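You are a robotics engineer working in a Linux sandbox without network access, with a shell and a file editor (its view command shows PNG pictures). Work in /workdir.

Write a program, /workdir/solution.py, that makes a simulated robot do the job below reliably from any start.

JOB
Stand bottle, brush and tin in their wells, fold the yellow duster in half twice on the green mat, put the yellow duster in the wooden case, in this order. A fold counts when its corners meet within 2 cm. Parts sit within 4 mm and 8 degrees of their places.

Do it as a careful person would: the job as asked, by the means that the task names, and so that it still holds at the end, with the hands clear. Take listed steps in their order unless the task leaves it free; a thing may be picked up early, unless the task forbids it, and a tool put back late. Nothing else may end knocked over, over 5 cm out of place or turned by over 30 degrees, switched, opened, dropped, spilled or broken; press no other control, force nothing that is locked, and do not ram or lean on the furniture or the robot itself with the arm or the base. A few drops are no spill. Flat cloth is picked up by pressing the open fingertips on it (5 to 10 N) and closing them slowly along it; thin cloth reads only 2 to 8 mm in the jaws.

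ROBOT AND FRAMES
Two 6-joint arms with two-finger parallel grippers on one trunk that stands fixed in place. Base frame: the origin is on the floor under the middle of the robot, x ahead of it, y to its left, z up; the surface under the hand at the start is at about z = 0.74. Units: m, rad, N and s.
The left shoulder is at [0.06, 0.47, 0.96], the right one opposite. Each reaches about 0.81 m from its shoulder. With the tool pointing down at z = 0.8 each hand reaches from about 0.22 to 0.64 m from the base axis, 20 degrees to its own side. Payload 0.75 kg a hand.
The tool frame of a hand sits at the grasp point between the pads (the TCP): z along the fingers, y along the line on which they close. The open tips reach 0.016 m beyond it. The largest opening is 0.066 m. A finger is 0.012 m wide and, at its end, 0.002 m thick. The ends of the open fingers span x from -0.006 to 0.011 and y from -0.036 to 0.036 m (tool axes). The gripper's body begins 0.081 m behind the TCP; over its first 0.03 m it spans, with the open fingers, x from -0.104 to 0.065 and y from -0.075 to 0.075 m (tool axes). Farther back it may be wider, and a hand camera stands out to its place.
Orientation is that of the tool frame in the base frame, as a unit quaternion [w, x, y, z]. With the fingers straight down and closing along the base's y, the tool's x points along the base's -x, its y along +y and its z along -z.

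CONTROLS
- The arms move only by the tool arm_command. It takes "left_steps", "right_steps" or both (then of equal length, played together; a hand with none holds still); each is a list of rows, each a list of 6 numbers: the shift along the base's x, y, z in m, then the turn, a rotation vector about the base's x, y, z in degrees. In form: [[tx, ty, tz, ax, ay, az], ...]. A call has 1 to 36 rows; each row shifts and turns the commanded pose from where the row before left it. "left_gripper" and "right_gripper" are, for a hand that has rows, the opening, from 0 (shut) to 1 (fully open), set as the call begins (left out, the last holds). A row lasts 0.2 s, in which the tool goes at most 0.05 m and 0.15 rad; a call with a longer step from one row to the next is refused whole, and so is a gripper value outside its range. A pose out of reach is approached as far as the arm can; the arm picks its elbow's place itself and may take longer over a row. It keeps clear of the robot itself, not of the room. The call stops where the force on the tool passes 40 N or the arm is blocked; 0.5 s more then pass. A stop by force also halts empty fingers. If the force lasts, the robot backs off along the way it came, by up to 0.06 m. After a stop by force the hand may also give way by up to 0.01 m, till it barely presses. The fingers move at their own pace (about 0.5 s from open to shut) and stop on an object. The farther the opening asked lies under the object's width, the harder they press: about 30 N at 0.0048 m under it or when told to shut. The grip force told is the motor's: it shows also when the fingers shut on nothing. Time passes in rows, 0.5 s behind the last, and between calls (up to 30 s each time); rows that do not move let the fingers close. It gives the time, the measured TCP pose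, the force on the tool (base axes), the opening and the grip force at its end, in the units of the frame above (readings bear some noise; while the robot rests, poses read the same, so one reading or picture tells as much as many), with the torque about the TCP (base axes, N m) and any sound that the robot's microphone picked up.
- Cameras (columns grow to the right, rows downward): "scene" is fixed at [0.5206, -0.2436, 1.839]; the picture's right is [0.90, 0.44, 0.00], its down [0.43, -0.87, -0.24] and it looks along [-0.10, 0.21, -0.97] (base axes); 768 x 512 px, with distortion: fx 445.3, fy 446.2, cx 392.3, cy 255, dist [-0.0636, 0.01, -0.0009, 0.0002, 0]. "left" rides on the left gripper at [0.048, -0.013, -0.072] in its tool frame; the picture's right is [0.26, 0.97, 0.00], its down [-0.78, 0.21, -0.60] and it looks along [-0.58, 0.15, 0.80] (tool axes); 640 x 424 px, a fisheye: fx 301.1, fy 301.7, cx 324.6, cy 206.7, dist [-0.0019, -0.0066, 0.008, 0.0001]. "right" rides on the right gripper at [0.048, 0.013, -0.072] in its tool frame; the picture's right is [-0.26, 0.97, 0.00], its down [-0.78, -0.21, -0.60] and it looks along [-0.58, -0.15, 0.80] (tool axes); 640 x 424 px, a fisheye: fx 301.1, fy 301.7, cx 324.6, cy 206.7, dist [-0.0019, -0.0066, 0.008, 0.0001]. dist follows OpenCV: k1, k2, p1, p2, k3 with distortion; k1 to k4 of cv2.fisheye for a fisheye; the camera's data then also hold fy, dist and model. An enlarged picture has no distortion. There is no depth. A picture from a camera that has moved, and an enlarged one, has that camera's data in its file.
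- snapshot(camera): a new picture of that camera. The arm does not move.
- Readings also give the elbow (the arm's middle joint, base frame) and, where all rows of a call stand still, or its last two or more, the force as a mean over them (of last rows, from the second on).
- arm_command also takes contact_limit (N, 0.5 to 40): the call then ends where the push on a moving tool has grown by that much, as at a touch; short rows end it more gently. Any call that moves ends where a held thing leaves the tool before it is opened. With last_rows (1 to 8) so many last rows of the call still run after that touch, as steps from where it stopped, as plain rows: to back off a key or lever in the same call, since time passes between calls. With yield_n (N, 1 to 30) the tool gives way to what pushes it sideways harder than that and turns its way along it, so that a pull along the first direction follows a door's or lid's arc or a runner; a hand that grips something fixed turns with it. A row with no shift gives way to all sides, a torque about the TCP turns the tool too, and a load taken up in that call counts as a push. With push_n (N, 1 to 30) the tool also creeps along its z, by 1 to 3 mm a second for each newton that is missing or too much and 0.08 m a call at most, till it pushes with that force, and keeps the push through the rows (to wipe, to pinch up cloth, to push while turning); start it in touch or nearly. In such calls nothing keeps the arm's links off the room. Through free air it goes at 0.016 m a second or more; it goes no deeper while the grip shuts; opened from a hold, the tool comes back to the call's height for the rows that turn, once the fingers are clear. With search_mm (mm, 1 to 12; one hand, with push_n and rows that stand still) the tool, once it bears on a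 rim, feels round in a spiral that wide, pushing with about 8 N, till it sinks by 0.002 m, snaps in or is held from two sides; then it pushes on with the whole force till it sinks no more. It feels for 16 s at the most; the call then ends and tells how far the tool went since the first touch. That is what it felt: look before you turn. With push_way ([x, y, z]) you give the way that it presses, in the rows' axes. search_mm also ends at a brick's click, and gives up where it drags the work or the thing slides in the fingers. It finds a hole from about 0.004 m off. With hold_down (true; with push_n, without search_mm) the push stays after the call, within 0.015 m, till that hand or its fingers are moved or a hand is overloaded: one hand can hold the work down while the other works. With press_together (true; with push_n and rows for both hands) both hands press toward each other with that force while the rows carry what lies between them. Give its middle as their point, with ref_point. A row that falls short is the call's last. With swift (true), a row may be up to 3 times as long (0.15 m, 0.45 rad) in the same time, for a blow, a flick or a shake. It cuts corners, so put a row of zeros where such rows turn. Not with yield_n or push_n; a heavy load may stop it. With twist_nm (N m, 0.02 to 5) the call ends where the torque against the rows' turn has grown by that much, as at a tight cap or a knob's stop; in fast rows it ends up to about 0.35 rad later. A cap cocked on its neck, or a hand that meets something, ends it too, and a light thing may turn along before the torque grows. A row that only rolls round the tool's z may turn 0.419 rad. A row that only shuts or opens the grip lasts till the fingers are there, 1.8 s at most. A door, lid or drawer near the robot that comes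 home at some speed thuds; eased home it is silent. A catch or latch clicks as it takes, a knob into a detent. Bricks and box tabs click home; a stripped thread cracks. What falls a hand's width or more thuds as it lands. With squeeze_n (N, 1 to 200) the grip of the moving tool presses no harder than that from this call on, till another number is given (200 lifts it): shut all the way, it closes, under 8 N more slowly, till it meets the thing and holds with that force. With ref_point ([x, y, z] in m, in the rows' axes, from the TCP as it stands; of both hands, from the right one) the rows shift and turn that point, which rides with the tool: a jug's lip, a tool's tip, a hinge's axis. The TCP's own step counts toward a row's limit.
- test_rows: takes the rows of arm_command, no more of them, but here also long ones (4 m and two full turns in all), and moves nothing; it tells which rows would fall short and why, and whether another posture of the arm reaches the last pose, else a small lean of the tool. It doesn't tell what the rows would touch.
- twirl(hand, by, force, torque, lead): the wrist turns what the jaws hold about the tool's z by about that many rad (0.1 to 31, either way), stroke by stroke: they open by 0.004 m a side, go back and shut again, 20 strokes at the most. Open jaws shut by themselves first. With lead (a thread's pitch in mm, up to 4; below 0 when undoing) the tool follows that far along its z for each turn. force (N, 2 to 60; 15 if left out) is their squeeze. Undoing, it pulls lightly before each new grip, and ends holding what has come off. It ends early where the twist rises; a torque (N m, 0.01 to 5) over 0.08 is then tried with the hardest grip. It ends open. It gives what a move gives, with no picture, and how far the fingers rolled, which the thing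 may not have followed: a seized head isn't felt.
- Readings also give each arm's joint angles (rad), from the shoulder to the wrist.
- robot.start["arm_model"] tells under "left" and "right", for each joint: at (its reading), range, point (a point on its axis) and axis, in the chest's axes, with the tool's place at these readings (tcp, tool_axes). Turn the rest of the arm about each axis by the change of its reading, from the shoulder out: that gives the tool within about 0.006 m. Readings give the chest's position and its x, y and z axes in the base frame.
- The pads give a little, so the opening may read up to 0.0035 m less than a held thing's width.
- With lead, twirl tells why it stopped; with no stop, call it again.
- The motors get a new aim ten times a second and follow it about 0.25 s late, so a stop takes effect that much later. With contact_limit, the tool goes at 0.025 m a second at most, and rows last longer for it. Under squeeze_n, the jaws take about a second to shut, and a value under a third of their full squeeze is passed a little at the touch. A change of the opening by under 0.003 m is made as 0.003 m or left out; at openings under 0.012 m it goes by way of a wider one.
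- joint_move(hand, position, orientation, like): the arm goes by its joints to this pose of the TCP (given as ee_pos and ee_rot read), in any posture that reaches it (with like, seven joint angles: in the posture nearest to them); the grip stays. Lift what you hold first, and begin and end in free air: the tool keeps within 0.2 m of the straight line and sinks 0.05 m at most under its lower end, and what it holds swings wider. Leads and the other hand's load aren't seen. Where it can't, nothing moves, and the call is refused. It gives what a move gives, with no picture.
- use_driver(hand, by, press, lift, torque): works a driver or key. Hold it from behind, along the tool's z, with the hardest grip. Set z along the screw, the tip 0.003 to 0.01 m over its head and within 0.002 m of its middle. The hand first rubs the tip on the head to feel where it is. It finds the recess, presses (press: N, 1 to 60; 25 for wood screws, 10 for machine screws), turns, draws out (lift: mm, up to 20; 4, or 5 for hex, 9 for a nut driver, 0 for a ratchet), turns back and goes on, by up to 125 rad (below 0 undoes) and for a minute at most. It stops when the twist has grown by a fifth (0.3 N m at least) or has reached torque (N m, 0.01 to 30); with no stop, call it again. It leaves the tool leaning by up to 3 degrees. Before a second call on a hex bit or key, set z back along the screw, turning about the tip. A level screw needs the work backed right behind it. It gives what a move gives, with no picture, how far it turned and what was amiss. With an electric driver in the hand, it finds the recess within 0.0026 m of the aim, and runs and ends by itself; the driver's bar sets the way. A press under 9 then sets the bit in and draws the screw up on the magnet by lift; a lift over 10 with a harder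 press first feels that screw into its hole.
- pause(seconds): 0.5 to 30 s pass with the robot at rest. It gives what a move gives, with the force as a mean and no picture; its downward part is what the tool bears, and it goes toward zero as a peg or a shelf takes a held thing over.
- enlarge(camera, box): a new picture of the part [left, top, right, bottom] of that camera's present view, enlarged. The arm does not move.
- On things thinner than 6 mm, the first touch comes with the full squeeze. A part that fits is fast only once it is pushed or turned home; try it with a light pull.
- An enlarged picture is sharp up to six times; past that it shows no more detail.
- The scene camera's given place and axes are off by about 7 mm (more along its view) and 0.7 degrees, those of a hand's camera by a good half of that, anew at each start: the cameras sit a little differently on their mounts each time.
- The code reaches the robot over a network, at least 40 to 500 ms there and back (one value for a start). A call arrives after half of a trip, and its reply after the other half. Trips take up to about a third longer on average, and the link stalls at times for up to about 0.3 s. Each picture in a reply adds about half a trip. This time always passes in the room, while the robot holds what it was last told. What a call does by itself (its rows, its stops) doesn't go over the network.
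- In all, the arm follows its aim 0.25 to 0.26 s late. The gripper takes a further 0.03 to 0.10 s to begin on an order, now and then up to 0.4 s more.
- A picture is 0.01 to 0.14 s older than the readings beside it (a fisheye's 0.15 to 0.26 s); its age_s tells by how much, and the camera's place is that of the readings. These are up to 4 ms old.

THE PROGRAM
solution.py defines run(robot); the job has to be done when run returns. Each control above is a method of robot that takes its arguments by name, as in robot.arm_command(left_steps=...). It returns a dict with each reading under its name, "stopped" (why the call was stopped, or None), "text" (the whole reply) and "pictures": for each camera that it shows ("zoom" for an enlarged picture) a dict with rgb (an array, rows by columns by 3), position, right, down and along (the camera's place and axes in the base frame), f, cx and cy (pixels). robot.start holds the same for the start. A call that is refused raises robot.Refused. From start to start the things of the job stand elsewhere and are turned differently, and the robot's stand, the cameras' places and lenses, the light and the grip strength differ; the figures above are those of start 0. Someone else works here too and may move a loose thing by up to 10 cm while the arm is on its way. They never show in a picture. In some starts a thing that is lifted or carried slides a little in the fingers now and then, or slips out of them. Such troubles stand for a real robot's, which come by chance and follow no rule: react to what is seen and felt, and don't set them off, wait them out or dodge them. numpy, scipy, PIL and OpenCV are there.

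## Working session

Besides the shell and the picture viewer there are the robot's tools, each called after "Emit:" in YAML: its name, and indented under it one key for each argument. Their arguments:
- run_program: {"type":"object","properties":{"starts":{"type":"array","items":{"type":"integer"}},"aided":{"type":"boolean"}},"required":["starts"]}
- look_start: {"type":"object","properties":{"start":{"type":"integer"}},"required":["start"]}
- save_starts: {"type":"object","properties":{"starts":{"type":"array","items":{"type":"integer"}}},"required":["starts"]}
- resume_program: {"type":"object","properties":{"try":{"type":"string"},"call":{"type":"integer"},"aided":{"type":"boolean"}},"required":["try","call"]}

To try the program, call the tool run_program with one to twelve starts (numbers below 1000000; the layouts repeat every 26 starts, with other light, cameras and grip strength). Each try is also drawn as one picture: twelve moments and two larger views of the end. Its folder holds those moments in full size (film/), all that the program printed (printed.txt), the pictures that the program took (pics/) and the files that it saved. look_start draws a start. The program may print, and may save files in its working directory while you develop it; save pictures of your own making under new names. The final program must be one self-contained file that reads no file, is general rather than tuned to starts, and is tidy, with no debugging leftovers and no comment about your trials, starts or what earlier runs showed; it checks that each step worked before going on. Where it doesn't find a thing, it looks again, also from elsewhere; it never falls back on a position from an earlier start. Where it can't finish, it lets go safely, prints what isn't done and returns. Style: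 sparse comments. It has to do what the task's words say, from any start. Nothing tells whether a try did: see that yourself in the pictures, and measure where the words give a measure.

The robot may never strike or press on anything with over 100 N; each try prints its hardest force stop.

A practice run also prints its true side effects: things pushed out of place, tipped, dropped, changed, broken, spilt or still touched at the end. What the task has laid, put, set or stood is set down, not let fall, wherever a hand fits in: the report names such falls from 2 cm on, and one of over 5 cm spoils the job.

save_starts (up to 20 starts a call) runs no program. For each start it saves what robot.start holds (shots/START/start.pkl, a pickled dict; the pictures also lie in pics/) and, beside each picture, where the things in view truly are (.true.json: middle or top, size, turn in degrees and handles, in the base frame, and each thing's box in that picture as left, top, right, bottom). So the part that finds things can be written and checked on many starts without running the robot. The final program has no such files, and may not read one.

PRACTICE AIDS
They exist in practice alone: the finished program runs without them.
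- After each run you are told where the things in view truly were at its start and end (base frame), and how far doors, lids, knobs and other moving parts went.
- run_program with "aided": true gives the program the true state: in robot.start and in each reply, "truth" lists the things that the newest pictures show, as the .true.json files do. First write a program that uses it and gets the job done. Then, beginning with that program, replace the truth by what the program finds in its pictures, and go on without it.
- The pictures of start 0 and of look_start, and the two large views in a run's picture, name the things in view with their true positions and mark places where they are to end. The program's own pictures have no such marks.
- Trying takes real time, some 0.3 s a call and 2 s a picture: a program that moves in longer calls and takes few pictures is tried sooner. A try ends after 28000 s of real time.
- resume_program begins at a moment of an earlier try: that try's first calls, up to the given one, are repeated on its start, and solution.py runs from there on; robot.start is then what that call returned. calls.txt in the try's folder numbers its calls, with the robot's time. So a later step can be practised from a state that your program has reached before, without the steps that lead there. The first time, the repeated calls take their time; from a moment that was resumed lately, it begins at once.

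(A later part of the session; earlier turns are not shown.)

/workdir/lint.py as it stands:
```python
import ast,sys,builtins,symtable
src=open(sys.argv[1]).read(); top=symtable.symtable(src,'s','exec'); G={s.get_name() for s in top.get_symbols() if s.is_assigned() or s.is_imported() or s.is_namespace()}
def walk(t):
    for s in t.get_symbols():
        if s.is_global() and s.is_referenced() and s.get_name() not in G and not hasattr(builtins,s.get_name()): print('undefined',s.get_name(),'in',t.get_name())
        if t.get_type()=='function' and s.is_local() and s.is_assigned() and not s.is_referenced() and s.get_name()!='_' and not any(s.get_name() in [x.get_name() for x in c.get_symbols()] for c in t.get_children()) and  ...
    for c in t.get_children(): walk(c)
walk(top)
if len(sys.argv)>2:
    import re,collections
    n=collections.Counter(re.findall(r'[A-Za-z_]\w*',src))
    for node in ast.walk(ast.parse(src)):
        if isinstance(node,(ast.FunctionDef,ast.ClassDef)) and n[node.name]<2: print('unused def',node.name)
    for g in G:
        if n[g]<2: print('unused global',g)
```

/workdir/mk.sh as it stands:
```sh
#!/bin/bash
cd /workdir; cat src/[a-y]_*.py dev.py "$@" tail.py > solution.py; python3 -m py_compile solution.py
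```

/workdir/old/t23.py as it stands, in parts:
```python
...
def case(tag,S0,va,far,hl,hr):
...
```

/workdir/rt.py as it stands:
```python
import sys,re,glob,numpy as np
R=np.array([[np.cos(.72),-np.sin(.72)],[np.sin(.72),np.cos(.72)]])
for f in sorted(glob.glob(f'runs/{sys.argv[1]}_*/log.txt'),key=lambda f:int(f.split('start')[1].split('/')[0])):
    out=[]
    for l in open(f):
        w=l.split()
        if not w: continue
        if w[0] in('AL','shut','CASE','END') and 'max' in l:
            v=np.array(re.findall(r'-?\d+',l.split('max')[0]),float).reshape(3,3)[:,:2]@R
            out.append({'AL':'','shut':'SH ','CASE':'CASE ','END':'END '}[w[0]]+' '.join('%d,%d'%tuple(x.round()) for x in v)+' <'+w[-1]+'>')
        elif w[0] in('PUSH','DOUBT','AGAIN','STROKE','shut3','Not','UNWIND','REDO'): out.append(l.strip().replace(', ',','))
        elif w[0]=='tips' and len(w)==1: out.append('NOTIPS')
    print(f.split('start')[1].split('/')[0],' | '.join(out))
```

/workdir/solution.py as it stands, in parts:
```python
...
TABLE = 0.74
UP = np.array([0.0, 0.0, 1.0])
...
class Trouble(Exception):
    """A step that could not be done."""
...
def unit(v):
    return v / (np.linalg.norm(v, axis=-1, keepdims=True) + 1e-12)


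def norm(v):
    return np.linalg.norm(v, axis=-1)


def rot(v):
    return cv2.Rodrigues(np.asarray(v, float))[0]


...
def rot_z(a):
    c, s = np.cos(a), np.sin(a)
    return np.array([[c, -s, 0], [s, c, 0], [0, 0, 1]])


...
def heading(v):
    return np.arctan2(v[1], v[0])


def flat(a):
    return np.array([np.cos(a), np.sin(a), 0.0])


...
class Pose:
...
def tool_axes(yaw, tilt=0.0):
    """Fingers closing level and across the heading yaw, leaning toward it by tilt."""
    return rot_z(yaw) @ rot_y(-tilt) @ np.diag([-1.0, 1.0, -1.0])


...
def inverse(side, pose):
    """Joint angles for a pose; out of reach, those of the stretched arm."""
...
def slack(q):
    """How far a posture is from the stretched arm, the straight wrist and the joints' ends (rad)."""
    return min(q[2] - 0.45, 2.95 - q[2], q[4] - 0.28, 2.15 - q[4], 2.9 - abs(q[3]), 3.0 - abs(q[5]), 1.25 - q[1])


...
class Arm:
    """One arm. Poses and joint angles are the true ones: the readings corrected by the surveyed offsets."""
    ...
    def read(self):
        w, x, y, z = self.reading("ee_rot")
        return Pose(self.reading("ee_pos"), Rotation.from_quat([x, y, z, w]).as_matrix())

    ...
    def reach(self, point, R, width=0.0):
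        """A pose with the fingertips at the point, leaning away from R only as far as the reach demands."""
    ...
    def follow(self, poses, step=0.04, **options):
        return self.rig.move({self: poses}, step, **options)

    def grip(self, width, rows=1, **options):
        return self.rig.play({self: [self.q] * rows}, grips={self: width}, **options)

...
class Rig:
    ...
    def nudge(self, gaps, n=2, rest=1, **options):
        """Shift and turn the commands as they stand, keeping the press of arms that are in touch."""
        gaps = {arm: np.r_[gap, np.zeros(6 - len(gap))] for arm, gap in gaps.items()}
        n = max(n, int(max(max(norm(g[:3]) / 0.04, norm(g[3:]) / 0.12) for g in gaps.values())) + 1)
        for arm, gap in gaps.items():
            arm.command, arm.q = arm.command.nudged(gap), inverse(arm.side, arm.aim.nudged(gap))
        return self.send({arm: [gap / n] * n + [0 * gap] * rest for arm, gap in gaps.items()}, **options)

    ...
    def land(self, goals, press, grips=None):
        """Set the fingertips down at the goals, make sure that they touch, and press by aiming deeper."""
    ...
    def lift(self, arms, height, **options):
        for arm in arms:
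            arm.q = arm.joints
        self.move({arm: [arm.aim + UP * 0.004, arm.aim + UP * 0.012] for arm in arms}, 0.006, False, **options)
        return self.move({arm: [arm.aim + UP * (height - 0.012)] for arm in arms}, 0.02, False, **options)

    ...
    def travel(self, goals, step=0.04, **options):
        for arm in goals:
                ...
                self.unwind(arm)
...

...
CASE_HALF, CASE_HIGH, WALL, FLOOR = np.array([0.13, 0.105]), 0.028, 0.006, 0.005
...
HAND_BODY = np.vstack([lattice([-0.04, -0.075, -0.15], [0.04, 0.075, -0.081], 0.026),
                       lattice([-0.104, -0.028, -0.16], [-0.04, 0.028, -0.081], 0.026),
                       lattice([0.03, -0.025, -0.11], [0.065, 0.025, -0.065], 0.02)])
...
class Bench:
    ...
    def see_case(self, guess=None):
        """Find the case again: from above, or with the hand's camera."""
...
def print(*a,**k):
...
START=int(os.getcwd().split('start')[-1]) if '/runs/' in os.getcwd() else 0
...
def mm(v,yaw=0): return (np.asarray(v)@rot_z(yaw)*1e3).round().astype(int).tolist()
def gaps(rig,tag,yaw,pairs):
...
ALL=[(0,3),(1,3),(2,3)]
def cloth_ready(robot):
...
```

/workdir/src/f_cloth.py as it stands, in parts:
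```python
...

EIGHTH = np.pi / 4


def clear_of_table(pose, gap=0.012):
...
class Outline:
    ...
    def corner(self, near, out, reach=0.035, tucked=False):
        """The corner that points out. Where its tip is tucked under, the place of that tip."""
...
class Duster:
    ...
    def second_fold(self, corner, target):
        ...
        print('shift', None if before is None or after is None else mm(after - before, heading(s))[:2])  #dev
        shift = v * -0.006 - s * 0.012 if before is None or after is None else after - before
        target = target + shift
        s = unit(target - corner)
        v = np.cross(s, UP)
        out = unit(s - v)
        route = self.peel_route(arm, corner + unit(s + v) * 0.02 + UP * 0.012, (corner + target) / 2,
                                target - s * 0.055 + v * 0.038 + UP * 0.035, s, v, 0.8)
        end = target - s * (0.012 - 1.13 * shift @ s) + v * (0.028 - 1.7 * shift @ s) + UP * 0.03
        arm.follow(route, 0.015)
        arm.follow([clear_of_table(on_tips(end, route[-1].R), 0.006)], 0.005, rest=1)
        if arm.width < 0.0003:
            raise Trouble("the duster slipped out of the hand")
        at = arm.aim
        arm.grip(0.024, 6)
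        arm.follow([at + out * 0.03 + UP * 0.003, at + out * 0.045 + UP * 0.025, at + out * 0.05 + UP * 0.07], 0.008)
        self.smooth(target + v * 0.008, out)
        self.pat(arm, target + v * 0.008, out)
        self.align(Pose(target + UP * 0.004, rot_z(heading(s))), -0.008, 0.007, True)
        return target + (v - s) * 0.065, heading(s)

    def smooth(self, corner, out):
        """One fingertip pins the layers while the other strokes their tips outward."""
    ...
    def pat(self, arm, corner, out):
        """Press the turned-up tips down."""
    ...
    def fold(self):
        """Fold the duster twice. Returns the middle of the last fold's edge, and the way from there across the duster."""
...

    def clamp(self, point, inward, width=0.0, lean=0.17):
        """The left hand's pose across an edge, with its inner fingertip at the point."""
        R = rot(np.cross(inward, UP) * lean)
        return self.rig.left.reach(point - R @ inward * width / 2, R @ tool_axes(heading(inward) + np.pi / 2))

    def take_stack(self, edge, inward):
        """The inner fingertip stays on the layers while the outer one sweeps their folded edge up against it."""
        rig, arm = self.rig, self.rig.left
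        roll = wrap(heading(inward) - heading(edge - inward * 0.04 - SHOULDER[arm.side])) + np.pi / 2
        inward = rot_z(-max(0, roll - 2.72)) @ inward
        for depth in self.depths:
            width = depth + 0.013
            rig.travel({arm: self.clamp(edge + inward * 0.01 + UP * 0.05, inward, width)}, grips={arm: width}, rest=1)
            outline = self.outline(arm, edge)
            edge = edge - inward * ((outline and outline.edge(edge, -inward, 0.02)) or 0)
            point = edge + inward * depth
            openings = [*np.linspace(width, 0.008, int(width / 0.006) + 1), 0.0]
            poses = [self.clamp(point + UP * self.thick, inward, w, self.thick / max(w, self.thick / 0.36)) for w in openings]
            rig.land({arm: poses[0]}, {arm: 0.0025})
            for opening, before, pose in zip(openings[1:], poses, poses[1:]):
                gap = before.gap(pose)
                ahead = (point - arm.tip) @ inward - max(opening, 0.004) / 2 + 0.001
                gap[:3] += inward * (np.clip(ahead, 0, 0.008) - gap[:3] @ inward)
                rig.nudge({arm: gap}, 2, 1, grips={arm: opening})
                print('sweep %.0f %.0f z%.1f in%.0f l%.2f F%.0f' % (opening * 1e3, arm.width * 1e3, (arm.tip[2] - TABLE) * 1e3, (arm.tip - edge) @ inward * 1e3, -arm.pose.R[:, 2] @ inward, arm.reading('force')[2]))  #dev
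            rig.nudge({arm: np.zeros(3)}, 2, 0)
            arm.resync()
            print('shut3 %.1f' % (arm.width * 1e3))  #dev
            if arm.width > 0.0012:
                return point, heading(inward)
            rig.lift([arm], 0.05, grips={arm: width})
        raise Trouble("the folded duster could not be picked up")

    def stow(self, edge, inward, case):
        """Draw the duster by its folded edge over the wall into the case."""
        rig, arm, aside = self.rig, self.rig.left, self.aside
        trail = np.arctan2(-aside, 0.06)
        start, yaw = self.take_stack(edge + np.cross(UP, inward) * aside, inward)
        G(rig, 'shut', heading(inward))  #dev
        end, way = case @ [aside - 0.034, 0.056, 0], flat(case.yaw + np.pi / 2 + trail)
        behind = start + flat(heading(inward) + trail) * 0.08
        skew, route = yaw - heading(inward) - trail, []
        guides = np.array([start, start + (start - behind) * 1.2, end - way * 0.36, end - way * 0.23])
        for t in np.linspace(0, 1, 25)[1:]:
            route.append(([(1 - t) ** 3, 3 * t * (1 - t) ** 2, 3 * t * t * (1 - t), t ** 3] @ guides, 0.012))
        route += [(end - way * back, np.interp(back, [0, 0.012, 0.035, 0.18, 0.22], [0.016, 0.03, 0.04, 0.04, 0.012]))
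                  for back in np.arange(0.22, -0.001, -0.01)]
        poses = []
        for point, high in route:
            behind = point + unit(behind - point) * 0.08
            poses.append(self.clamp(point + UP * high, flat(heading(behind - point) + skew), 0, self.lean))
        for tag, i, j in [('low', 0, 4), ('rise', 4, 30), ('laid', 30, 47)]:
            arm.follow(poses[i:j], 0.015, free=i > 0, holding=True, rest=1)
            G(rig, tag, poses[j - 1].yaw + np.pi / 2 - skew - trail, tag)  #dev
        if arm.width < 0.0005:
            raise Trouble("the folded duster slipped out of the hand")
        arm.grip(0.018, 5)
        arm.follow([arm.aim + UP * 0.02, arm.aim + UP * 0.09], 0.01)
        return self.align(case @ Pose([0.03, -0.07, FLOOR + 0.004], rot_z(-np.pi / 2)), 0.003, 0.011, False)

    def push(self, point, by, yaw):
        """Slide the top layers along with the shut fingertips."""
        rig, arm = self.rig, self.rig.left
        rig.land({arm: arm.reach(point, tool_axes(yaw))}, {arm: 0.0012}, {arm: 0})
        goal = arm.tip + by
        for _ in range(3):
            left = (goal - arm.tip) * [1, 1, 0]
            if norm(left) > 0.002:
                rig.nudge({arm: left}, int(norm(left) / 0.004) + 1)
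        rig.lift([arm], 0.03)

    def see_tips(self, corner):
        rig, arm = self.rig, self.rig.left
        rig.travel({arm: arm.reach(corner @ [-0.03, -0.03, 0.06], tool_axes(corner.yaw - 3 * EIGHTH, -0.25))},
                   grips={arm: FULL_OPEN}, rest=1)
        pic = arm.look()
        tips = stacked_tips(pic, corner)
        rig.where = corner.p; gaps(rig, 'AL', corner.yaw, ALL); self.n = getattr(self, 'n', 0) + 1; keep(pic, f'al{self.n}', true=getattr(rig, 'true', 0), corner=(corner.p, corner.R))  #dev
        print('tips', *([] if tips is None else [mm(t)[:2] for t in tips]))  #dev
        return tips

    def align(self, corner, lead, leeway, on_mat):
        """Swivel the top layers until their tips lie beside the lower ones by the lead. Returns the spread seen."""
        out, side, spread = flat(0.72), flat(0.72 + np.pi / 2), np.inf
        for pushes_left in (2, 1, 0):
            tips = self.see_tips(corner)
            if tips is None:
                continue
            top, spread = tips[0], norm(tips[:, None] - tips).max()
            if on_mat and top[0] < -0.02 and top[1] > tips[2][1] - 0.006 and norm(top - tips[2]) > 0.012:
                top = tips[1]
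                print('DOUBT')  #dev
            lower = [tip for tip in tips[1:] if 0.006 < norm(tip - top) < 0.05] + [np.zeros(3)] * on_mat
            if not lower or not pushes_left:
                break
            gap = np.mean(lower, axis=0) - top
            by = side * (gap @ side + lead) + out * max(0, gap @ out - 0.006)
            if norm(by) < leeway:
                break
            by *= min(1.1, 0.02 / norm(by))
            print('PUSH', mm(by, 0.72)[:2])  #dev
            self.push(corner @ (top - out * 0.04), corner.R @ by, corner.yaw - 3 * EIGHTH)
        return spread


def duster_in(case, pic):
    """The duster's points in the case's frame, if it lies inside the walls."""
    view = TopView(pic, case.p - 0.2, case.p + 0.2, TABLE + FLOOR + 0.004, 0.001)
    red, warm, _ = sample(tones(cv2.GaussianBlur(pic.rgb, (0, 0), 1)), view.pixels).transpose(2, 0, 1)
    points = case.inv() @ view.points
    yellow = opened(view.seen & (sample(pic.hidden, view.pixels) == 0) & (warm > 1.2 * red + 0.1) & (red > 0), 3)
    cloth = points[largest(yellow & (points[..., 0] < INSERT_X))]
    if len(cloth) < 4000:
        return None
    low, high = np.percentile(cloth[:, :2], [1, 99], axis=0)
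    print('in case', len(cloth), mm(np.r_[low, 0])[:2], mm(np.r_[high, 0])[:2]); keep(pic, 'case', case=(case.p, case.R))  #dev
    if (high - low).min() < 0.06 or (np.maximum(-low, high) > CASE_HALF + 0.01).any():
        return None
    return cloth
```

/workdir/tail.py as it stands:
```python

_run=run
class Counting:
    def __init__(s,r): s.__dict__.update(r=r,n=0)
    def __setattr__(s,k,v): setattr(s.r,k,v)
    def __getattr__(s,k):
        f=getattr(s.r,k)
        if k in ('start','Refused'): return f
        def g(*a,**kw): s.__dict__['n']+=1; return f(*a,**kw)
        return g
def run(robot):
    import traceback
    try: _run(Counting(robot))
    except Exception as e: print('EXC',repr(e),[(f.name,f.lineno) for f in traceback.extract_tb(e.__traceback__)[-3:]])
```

View /workdir/v/a.png

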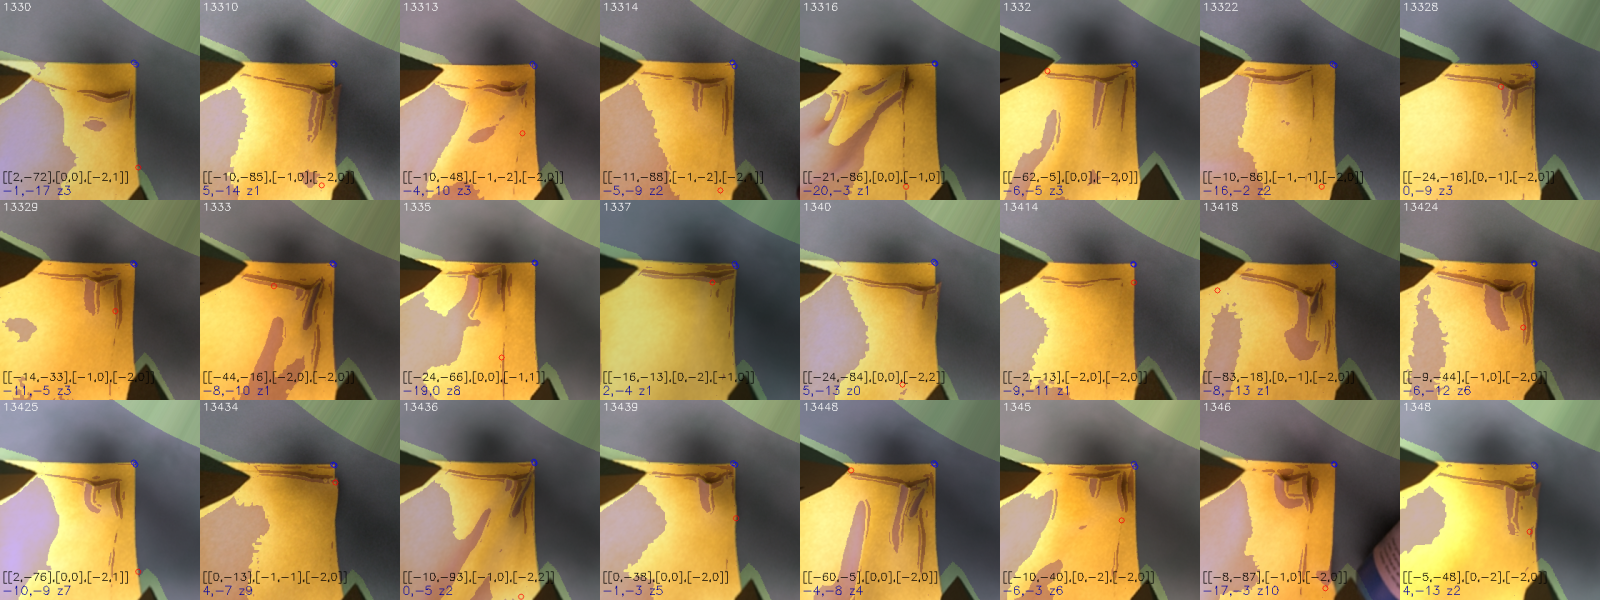

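```bash
cd /workdir && mkdir -p old/134 && cp src/*.py old/134/ && python3 - <<'E'
s=open('src/f_cloth.py').read()
s=s.replace("v * (0.028 - 1.7 * shift @ s)","v * (0.024 - 1.7 * shift @ s)")
s=s.replace("""        self.smooth(target + v * 0.008, out)
        self.pat(arm, target + v * 0.008, out)
        self.align(Pose(target + UP * 0.004, rot_z(heading(s))), -0.008, 0.007, True)
""","""        self.smooth(target + v * 0.004, out)
        self.pat(arm, target + v * 0.004, out)
        self.square_on_mat(Pose(target + UP * 0.004, rot_z(heading(s))))
""")
a=s.index("    def clamp(self"); b=s.index("    def take_stack(")
s=s[:a]+'''    def clamp(self, point, inward, width=0.0, lean=0.17, roll=np.pi / 2):
        """The left hand's pose across an edge, with its inner fingertip at the point (the outer one for a width below 0)."""
        R = rot(np.cross(inward, UP) * lean)
        return self.rig.left.reach(point - R @ inward * width / 2, R @ tool_axes(heading(inward) + roll))

'''+s[b:]
a=s.index("    def stow(self"); b=s.index("    def see_tips(")
s=s[:a]+'''    def stow(self, edge, inward, case):
        """Draw the duster by its folded edge over the wall into the case."""
        rig, arm, aside = self.rig, self.rig.left, 0.008
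        trail = np.arctan2(-aside, 0.06)
        start, yaw = self.take_stack(edge + np.cross(UP, inward) * aside, inward)
        G(rig, 'shut', heading(inward))  #dev
        end, way = case @ [aside - 0.046, 0.064, 0], flat(case.yaw + np.pi / 2 + trail)
        behind = start + flat(heading(inward) + trail) * 0.08
        skew, route = yaw - heading(inward) - trail, []
        guides = np.array([start, start + (start - behind) * 1.2, end - way * 0.36, end - way * 0.23])
        for t in np.linspace(0, 1, 25)[1:]:
            route.append(([(1 - t) ** 3, 3 * t * (1 - t) ** 2, 3 * t * t * (1 - t), t ** 3] @ guides, 0.012))
        profile = [0, 0.012, 0.035, 0.18, 0.22], [0.016, 0.03, 0.04, 0.04, 0.012]
        if self.high: profile = [0, 0.012, 0.04, 0.08, 0.12, 0.17, 0.22], [0.016, 0.04, 0.08, 0.11, 0.125, 0.11, 0.05]  #dev
        route += [(end - way * back, np.interp(back, *profile)) for back in np.arange(0.22, -0.001, -0.01)]
        poses = []
        for point, high in route:
            behind = point + unit(behind - point) * 0.08
            poses.append(self.clamp(point + UP * high, flat(heading(behind - point) + skew), 0, 0.25))
        arm.follow(poses[:4], 0.015, free=False, holding=True)
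        arm.follow(poses[4:], 0.015, holding=True, rest=1)
        if arm.width < 0.0005:
            raise Trouble("the folded duster slipped out of the hand")
        arm.grip(0.018, 5)
        arm.follow([arm.aim + UP * 0.02, arm.aim + UP * 0.09], 0.01)
        return self.square_in_case(case @ Pose([0.02, -0.065, FLOOR + 0.004], rot_z(-np.pi / 2)))

    def slide_tips(self, pose, by, press, opening, back=0.0):
        rig, arm = self.rig, self.rig.left
        rig.travel({arm: pose + UP * 0.05}, grips={arm: opening})
        rig.land({arm: pose}, {arm: press})
        goal = pose.p + by
        for _ in range(3):
            left = (goal - arm.pose.p) * [1, 1, 0]
            if norm(left) > 0.002:
                rig.nudge({arm: left}, int(norm(left) / 0.004) + 1)
        print('slid', mm(arm.pose.p - goal, heading(by)))  #dev
        rig.lift([arm], 0.045, grips={arm: opening + back})

    def shove(self, corner, tip, axis, by):
        """Push the layers that stick out back by their edge, with the flat of one finger."""
        out, along = np.eye(3)[axis], np.eye(3)[1 - axis]
        point, inward = corner @ (tip + out * 0.009 - along * 0.032 - UP * 0.004), -corner.R @ out
        print('SHOVE', 'hem open'.split()[axis], round(by * 1e3))  #dev
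        self.slide_tips(self.clamp(point, inward, -0.058, 0.27), inward * (0.009 + 0.65 * by), 0.002, 0.058, 0.008)

'''+s[b:]
a=s.index("    def align(self"); b=s.index("def duster_in(")
s=s[:a]+'''    def square_on_mat(self, corner):
        """Bring the upper tips over the lowest one, which lies at the corner."""
        pulls = 2
        for _ in range(4):
            tips = self.see_tips(corner)
            if tips is None:
                continue
            (ahead, _, _), (_, low, high) = tips @ DIAGONAL, tips @ SIDEWAYS
            doubtful = tips[0][0] < -0.02 and tips[0][1] > tips[2][1] - 0.006
            if -0.03 < ahead < -0.008 and pulls and not doubtful:
                by, pulls = -tips[0] * min(1.3, 0.02 / norm(tips[0])), pulls - 1
                print('PUSH', mm(by, 0.72)[:2])  #dev
                pose = self.rig.left.reach(corner @ (tips[0] - DIAGONAL * 0.04), tool_axes(corner.yaw - 3 * EIGHTH))
                self.slide_tips(pose, corner.R @ by, 0.0012, 0)
            elif low < -0.009 and -low > high - 0.003:
                self.shove(corner, tips[1], 0, min(-low - 0.002, 0.025))
            elif high > 0.006:
                self.shove(corner, tips[2], 1, min(high + 0.001, 0.025))
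            else:
                return

    def square_in_case(self, corner):
        """Push back the layers that have swung out on the way. Returns how far the tips are seen to lie apart."""
        spread = np.inf
        for shoves_left in (2, 1, 0):
            tips = self.see_tips(corner)
            if tips is not None:
                spread, swing = norm(tips[2] - tips[1]), (tips[2] - tips[1]) @ SIDEWAYS
                if swing < 0.01 or not shoves_left:
                    break
                self.shove(corner, tips[2], 1, min(swing - 0.002, 0.03))
        return spread


'''+s[b:]
s=s.replace("EIGHTH = np.pi / 4\n","EIGHTH = np.pi / 4\nDIAGONAL, SIDEWAYS = flat(0.72), flat(0.72 + np.pi / 2)\n")
open('src/f_cloth.py','w').write(s)
E
cat > x4.py <<'E'
def G(rig, tag, yaw, name=None):
    rig.where = rig.left.tip * [1, 1, 0] + UP * TABLE
    gaps(rig, tag, yaw, ALL)
def run(robot):
    rig,b=cloth_ready(robot); d=Duster(rig); b.see_case(); d.high=START in (2,7,13,28)
    d.depths=(.022,.024,.02); d.thick=.005
    edge, inward = d.fold(); d.stow(edge, inward, b.case)
E
sed -i "s/'PUSH','DOUBT'/'PUSH','SHOVE','DOUBT'/" rt.py
./mk.sh x4.py && python3 lint.py solution.py; cat > t1.py <<'E'
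exec(open('solution.py').read().split('def run(')[0])
class A: side='left'
A.reach=Arm.reach
class R: left=A()
d=Duster.__new__(Duster); d.rig=R
for name,c in [('mat',Pose([.48,.22,TABLE+.004],rot_z(.62))),('mat',Pose([.45,.25,TABLE+.004],rot_z(.7))),('case',Pose([.40,.52,TABLE])@Pose([0.02,-0.065,FLOOR+.004],rot_z(-np.pi/2)))]:
  for axis in (0,1):
    out, along = np.eye(3)[axis], np.eye(3)[1 - axis]
    point, inward = c @ (out * 0.019 - along * 0.032 - UP * 0.004), -c.R @ out
    p=d.clamp(point,inward,-.058,.27); q=inverse('left',p); print(name,axis,point,p.p,np.degrees(p.yaw+np.pi).round(),q,round(slack(q),2),round((p@HAND_BODY)[:,2].min()-TABLE,3), (p@[0,.029,.016]-point).round(3),(p@[0,-.029,.016]-point).round(3))
  print('look',inverse('left',R.left.reach(c @ [-0.03, -0.03, 0.06], tool_axes(c.yaw - 3 * EIGHTH, -0.25))))
E
python3 t1.py
```

```text
Traceback (most recent call last):
  File "/workdir/t1.py", line 5, in <module>
    d=Duster.__new__(Duster); d.rig=R
      ^^^^^^
NameError: name 'Duster' is not defined
```

```bash
cd /workdir && cat base.py mk.sh; sed -i "1s/.*/exec(open('base.py').read())/" t1.py; python3 t1.py
```

```text
for _f in sorted(__import__('glob').glob('src/[a-y]_*.py'))+['dev.py']: exec(open('/workdir/'+_f).read())
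np.set_printoptions(linewidth=200,suppress=True,precision=4)
def draw(pic,shape,pose,hidden=None,im=None,k=1):
    if im is None: im=cv2.resize(pic.rgb,None,fx=k,fy=k,interpolation=cv2.INTER_CUBIC)
    pts,uv,n,step=seen_edges(pic,shape,pose,hidden)
    if len(uv)==0: return im
    off=match_edges(cv2.GaussianBlur(pic.rgb.astype(np.float32),(0,0),.7),uv,n,step,2.5)
    for p,o in zip(uv,off): cv2.circle(im,tuple(np.round(((p+.5)*k-.5)*8).astype(int)),9,(0,255,255) if abs(o)<1 else (255,0,255),-1,cv2.LINE_AA,3)
    return im
def sheet(ims,cols,w,out='v/a.png'):
    ims=[cv2.resize(i,(w,int(i.shape[0]*w/i.shape[1])),interpolation=cv2.INTER_AREA) for i in ims]; rows=[]
    for i in range(0,len(ims),cols):
        r=ims[i:i+cols]; h=max(x.shape[0] for x in r); R=np.zeros((h,w*cols,3),np.uint8)
        for j,x in enumerate(r): R[:x.shape[0],j*w:(j+1)*w]=x
        rows.append(R)
    cv2.imwrite(out,np.vstack(rows)[...,::-1])
import glob
class A: pass
def replay(f):
    p,d=fetch(f); b=Bench.__new__(Bench); b.parts=all_parts(); b.n=0; b.case=Pose(*d['case']); b.arm=A(); b.arm.look=lambda:p
    part=next(x for x in b.parts if x.name in os.path.basename(f))
    for x in b.parts[:b.parts.index(part)]: x.seated=True
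    global keep; keep=lambda *a,**k:0
    c,h,seat=b.over_well(part,b.case,Pose(*d['hand'])); filled=[x.name for x in b.parts if x.seated]
    im=draw(p,lambda e:case_shape(e,filled),c or b.case,p.hidden); im=draw(p,part.shapes[0],part.pose,None,im=im); im[p.hidden>0]=im[p.hidden>0]*.8
    return b.info,im
def see(f):
    p,d=fetch(f); part=next(x for x in all_parts() if x.name in os.path.basename(f)); near=Pose(*d['near'])
    fit=part.fit(p,near,np.hstack([np.diag(level_spread(.007,.056)),sway(p,near,.003,.006)]))
    return draw(p,part.shapes[0],fit.pose,p.hidden)
#!/bin/bash
cd /workdir; cat src/[a-y]_*.py dev.py "$@" tail.py > solution.py; python3 -m py_compile solution.py
mat 0 [0.5141 0.205  0.74  ] [0.4968 0.1884 0.7632] 306.0 [-0.4811  0.9216  1.1269 -0.2553  1.2282  0.5722] 0.33 0.079 [ 0.002 -0.003  0.   ] [-0.043 -0.035  0.015]
mat 1 [0.4429 0.2169 0.74  ] [0.4595 0.1996 0.7632] 36.0 [-0.5521  0.6181  1.7475 -0.2044  0.5355 -1.0087] 0.26 0.079 [0.003 0.002 0.   ] [ 0.035 -0.043  0.015]
look [-0.7112  0.7918  1.1713  0.2203  1.3163  0.9545]
mat 0 [0.4851 0.2378 0.74  ] [0.4693 0.2198 0.7632] 310.0 [-0.4472  0.7861  1.4031 -0.279   1.0822  0.5712] 0.46 0.079 [ 0.002 -0.003  0.   ] [-0.04  -0.039  0.015]
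mat 1 [0.4133 0.2439 0.74  ] [0.4312 0.2281 0.7632] 40.0 [-0.5384  0.5297  1.9301 -0.2084  0.4342 -1.06  ] 0.15 0.079 [0.003 0.002 0.   ] [ 0.039 -0.04   0.015]
look [-0.6961  0.673   1.3977  0.2172  1.2239  0.8703]
case 0 [0.388 0.436 0.745] [0.3845 0.4597 0.7682] 180.0 [-0.1935  0.393   2.1847  0.4382  0.6647  2.5876] 0.38 0.084 [-0.004  0.     0.   ] [-0.004  0.056  0.015]
case 1 [0.439 0.487 0.745] [0.4153 0.4835 0.7682] 270.0 [0.033  0.5523 1.8581 0.0105 1.0011 1.597 ] 0.7 0.084 [ 0.    -0.004  0.   ] [-0.056 -0.004  0.015]
look [ 0.188   0.1438  2.3003 -0.3776  0.5881 -1.8642]
```

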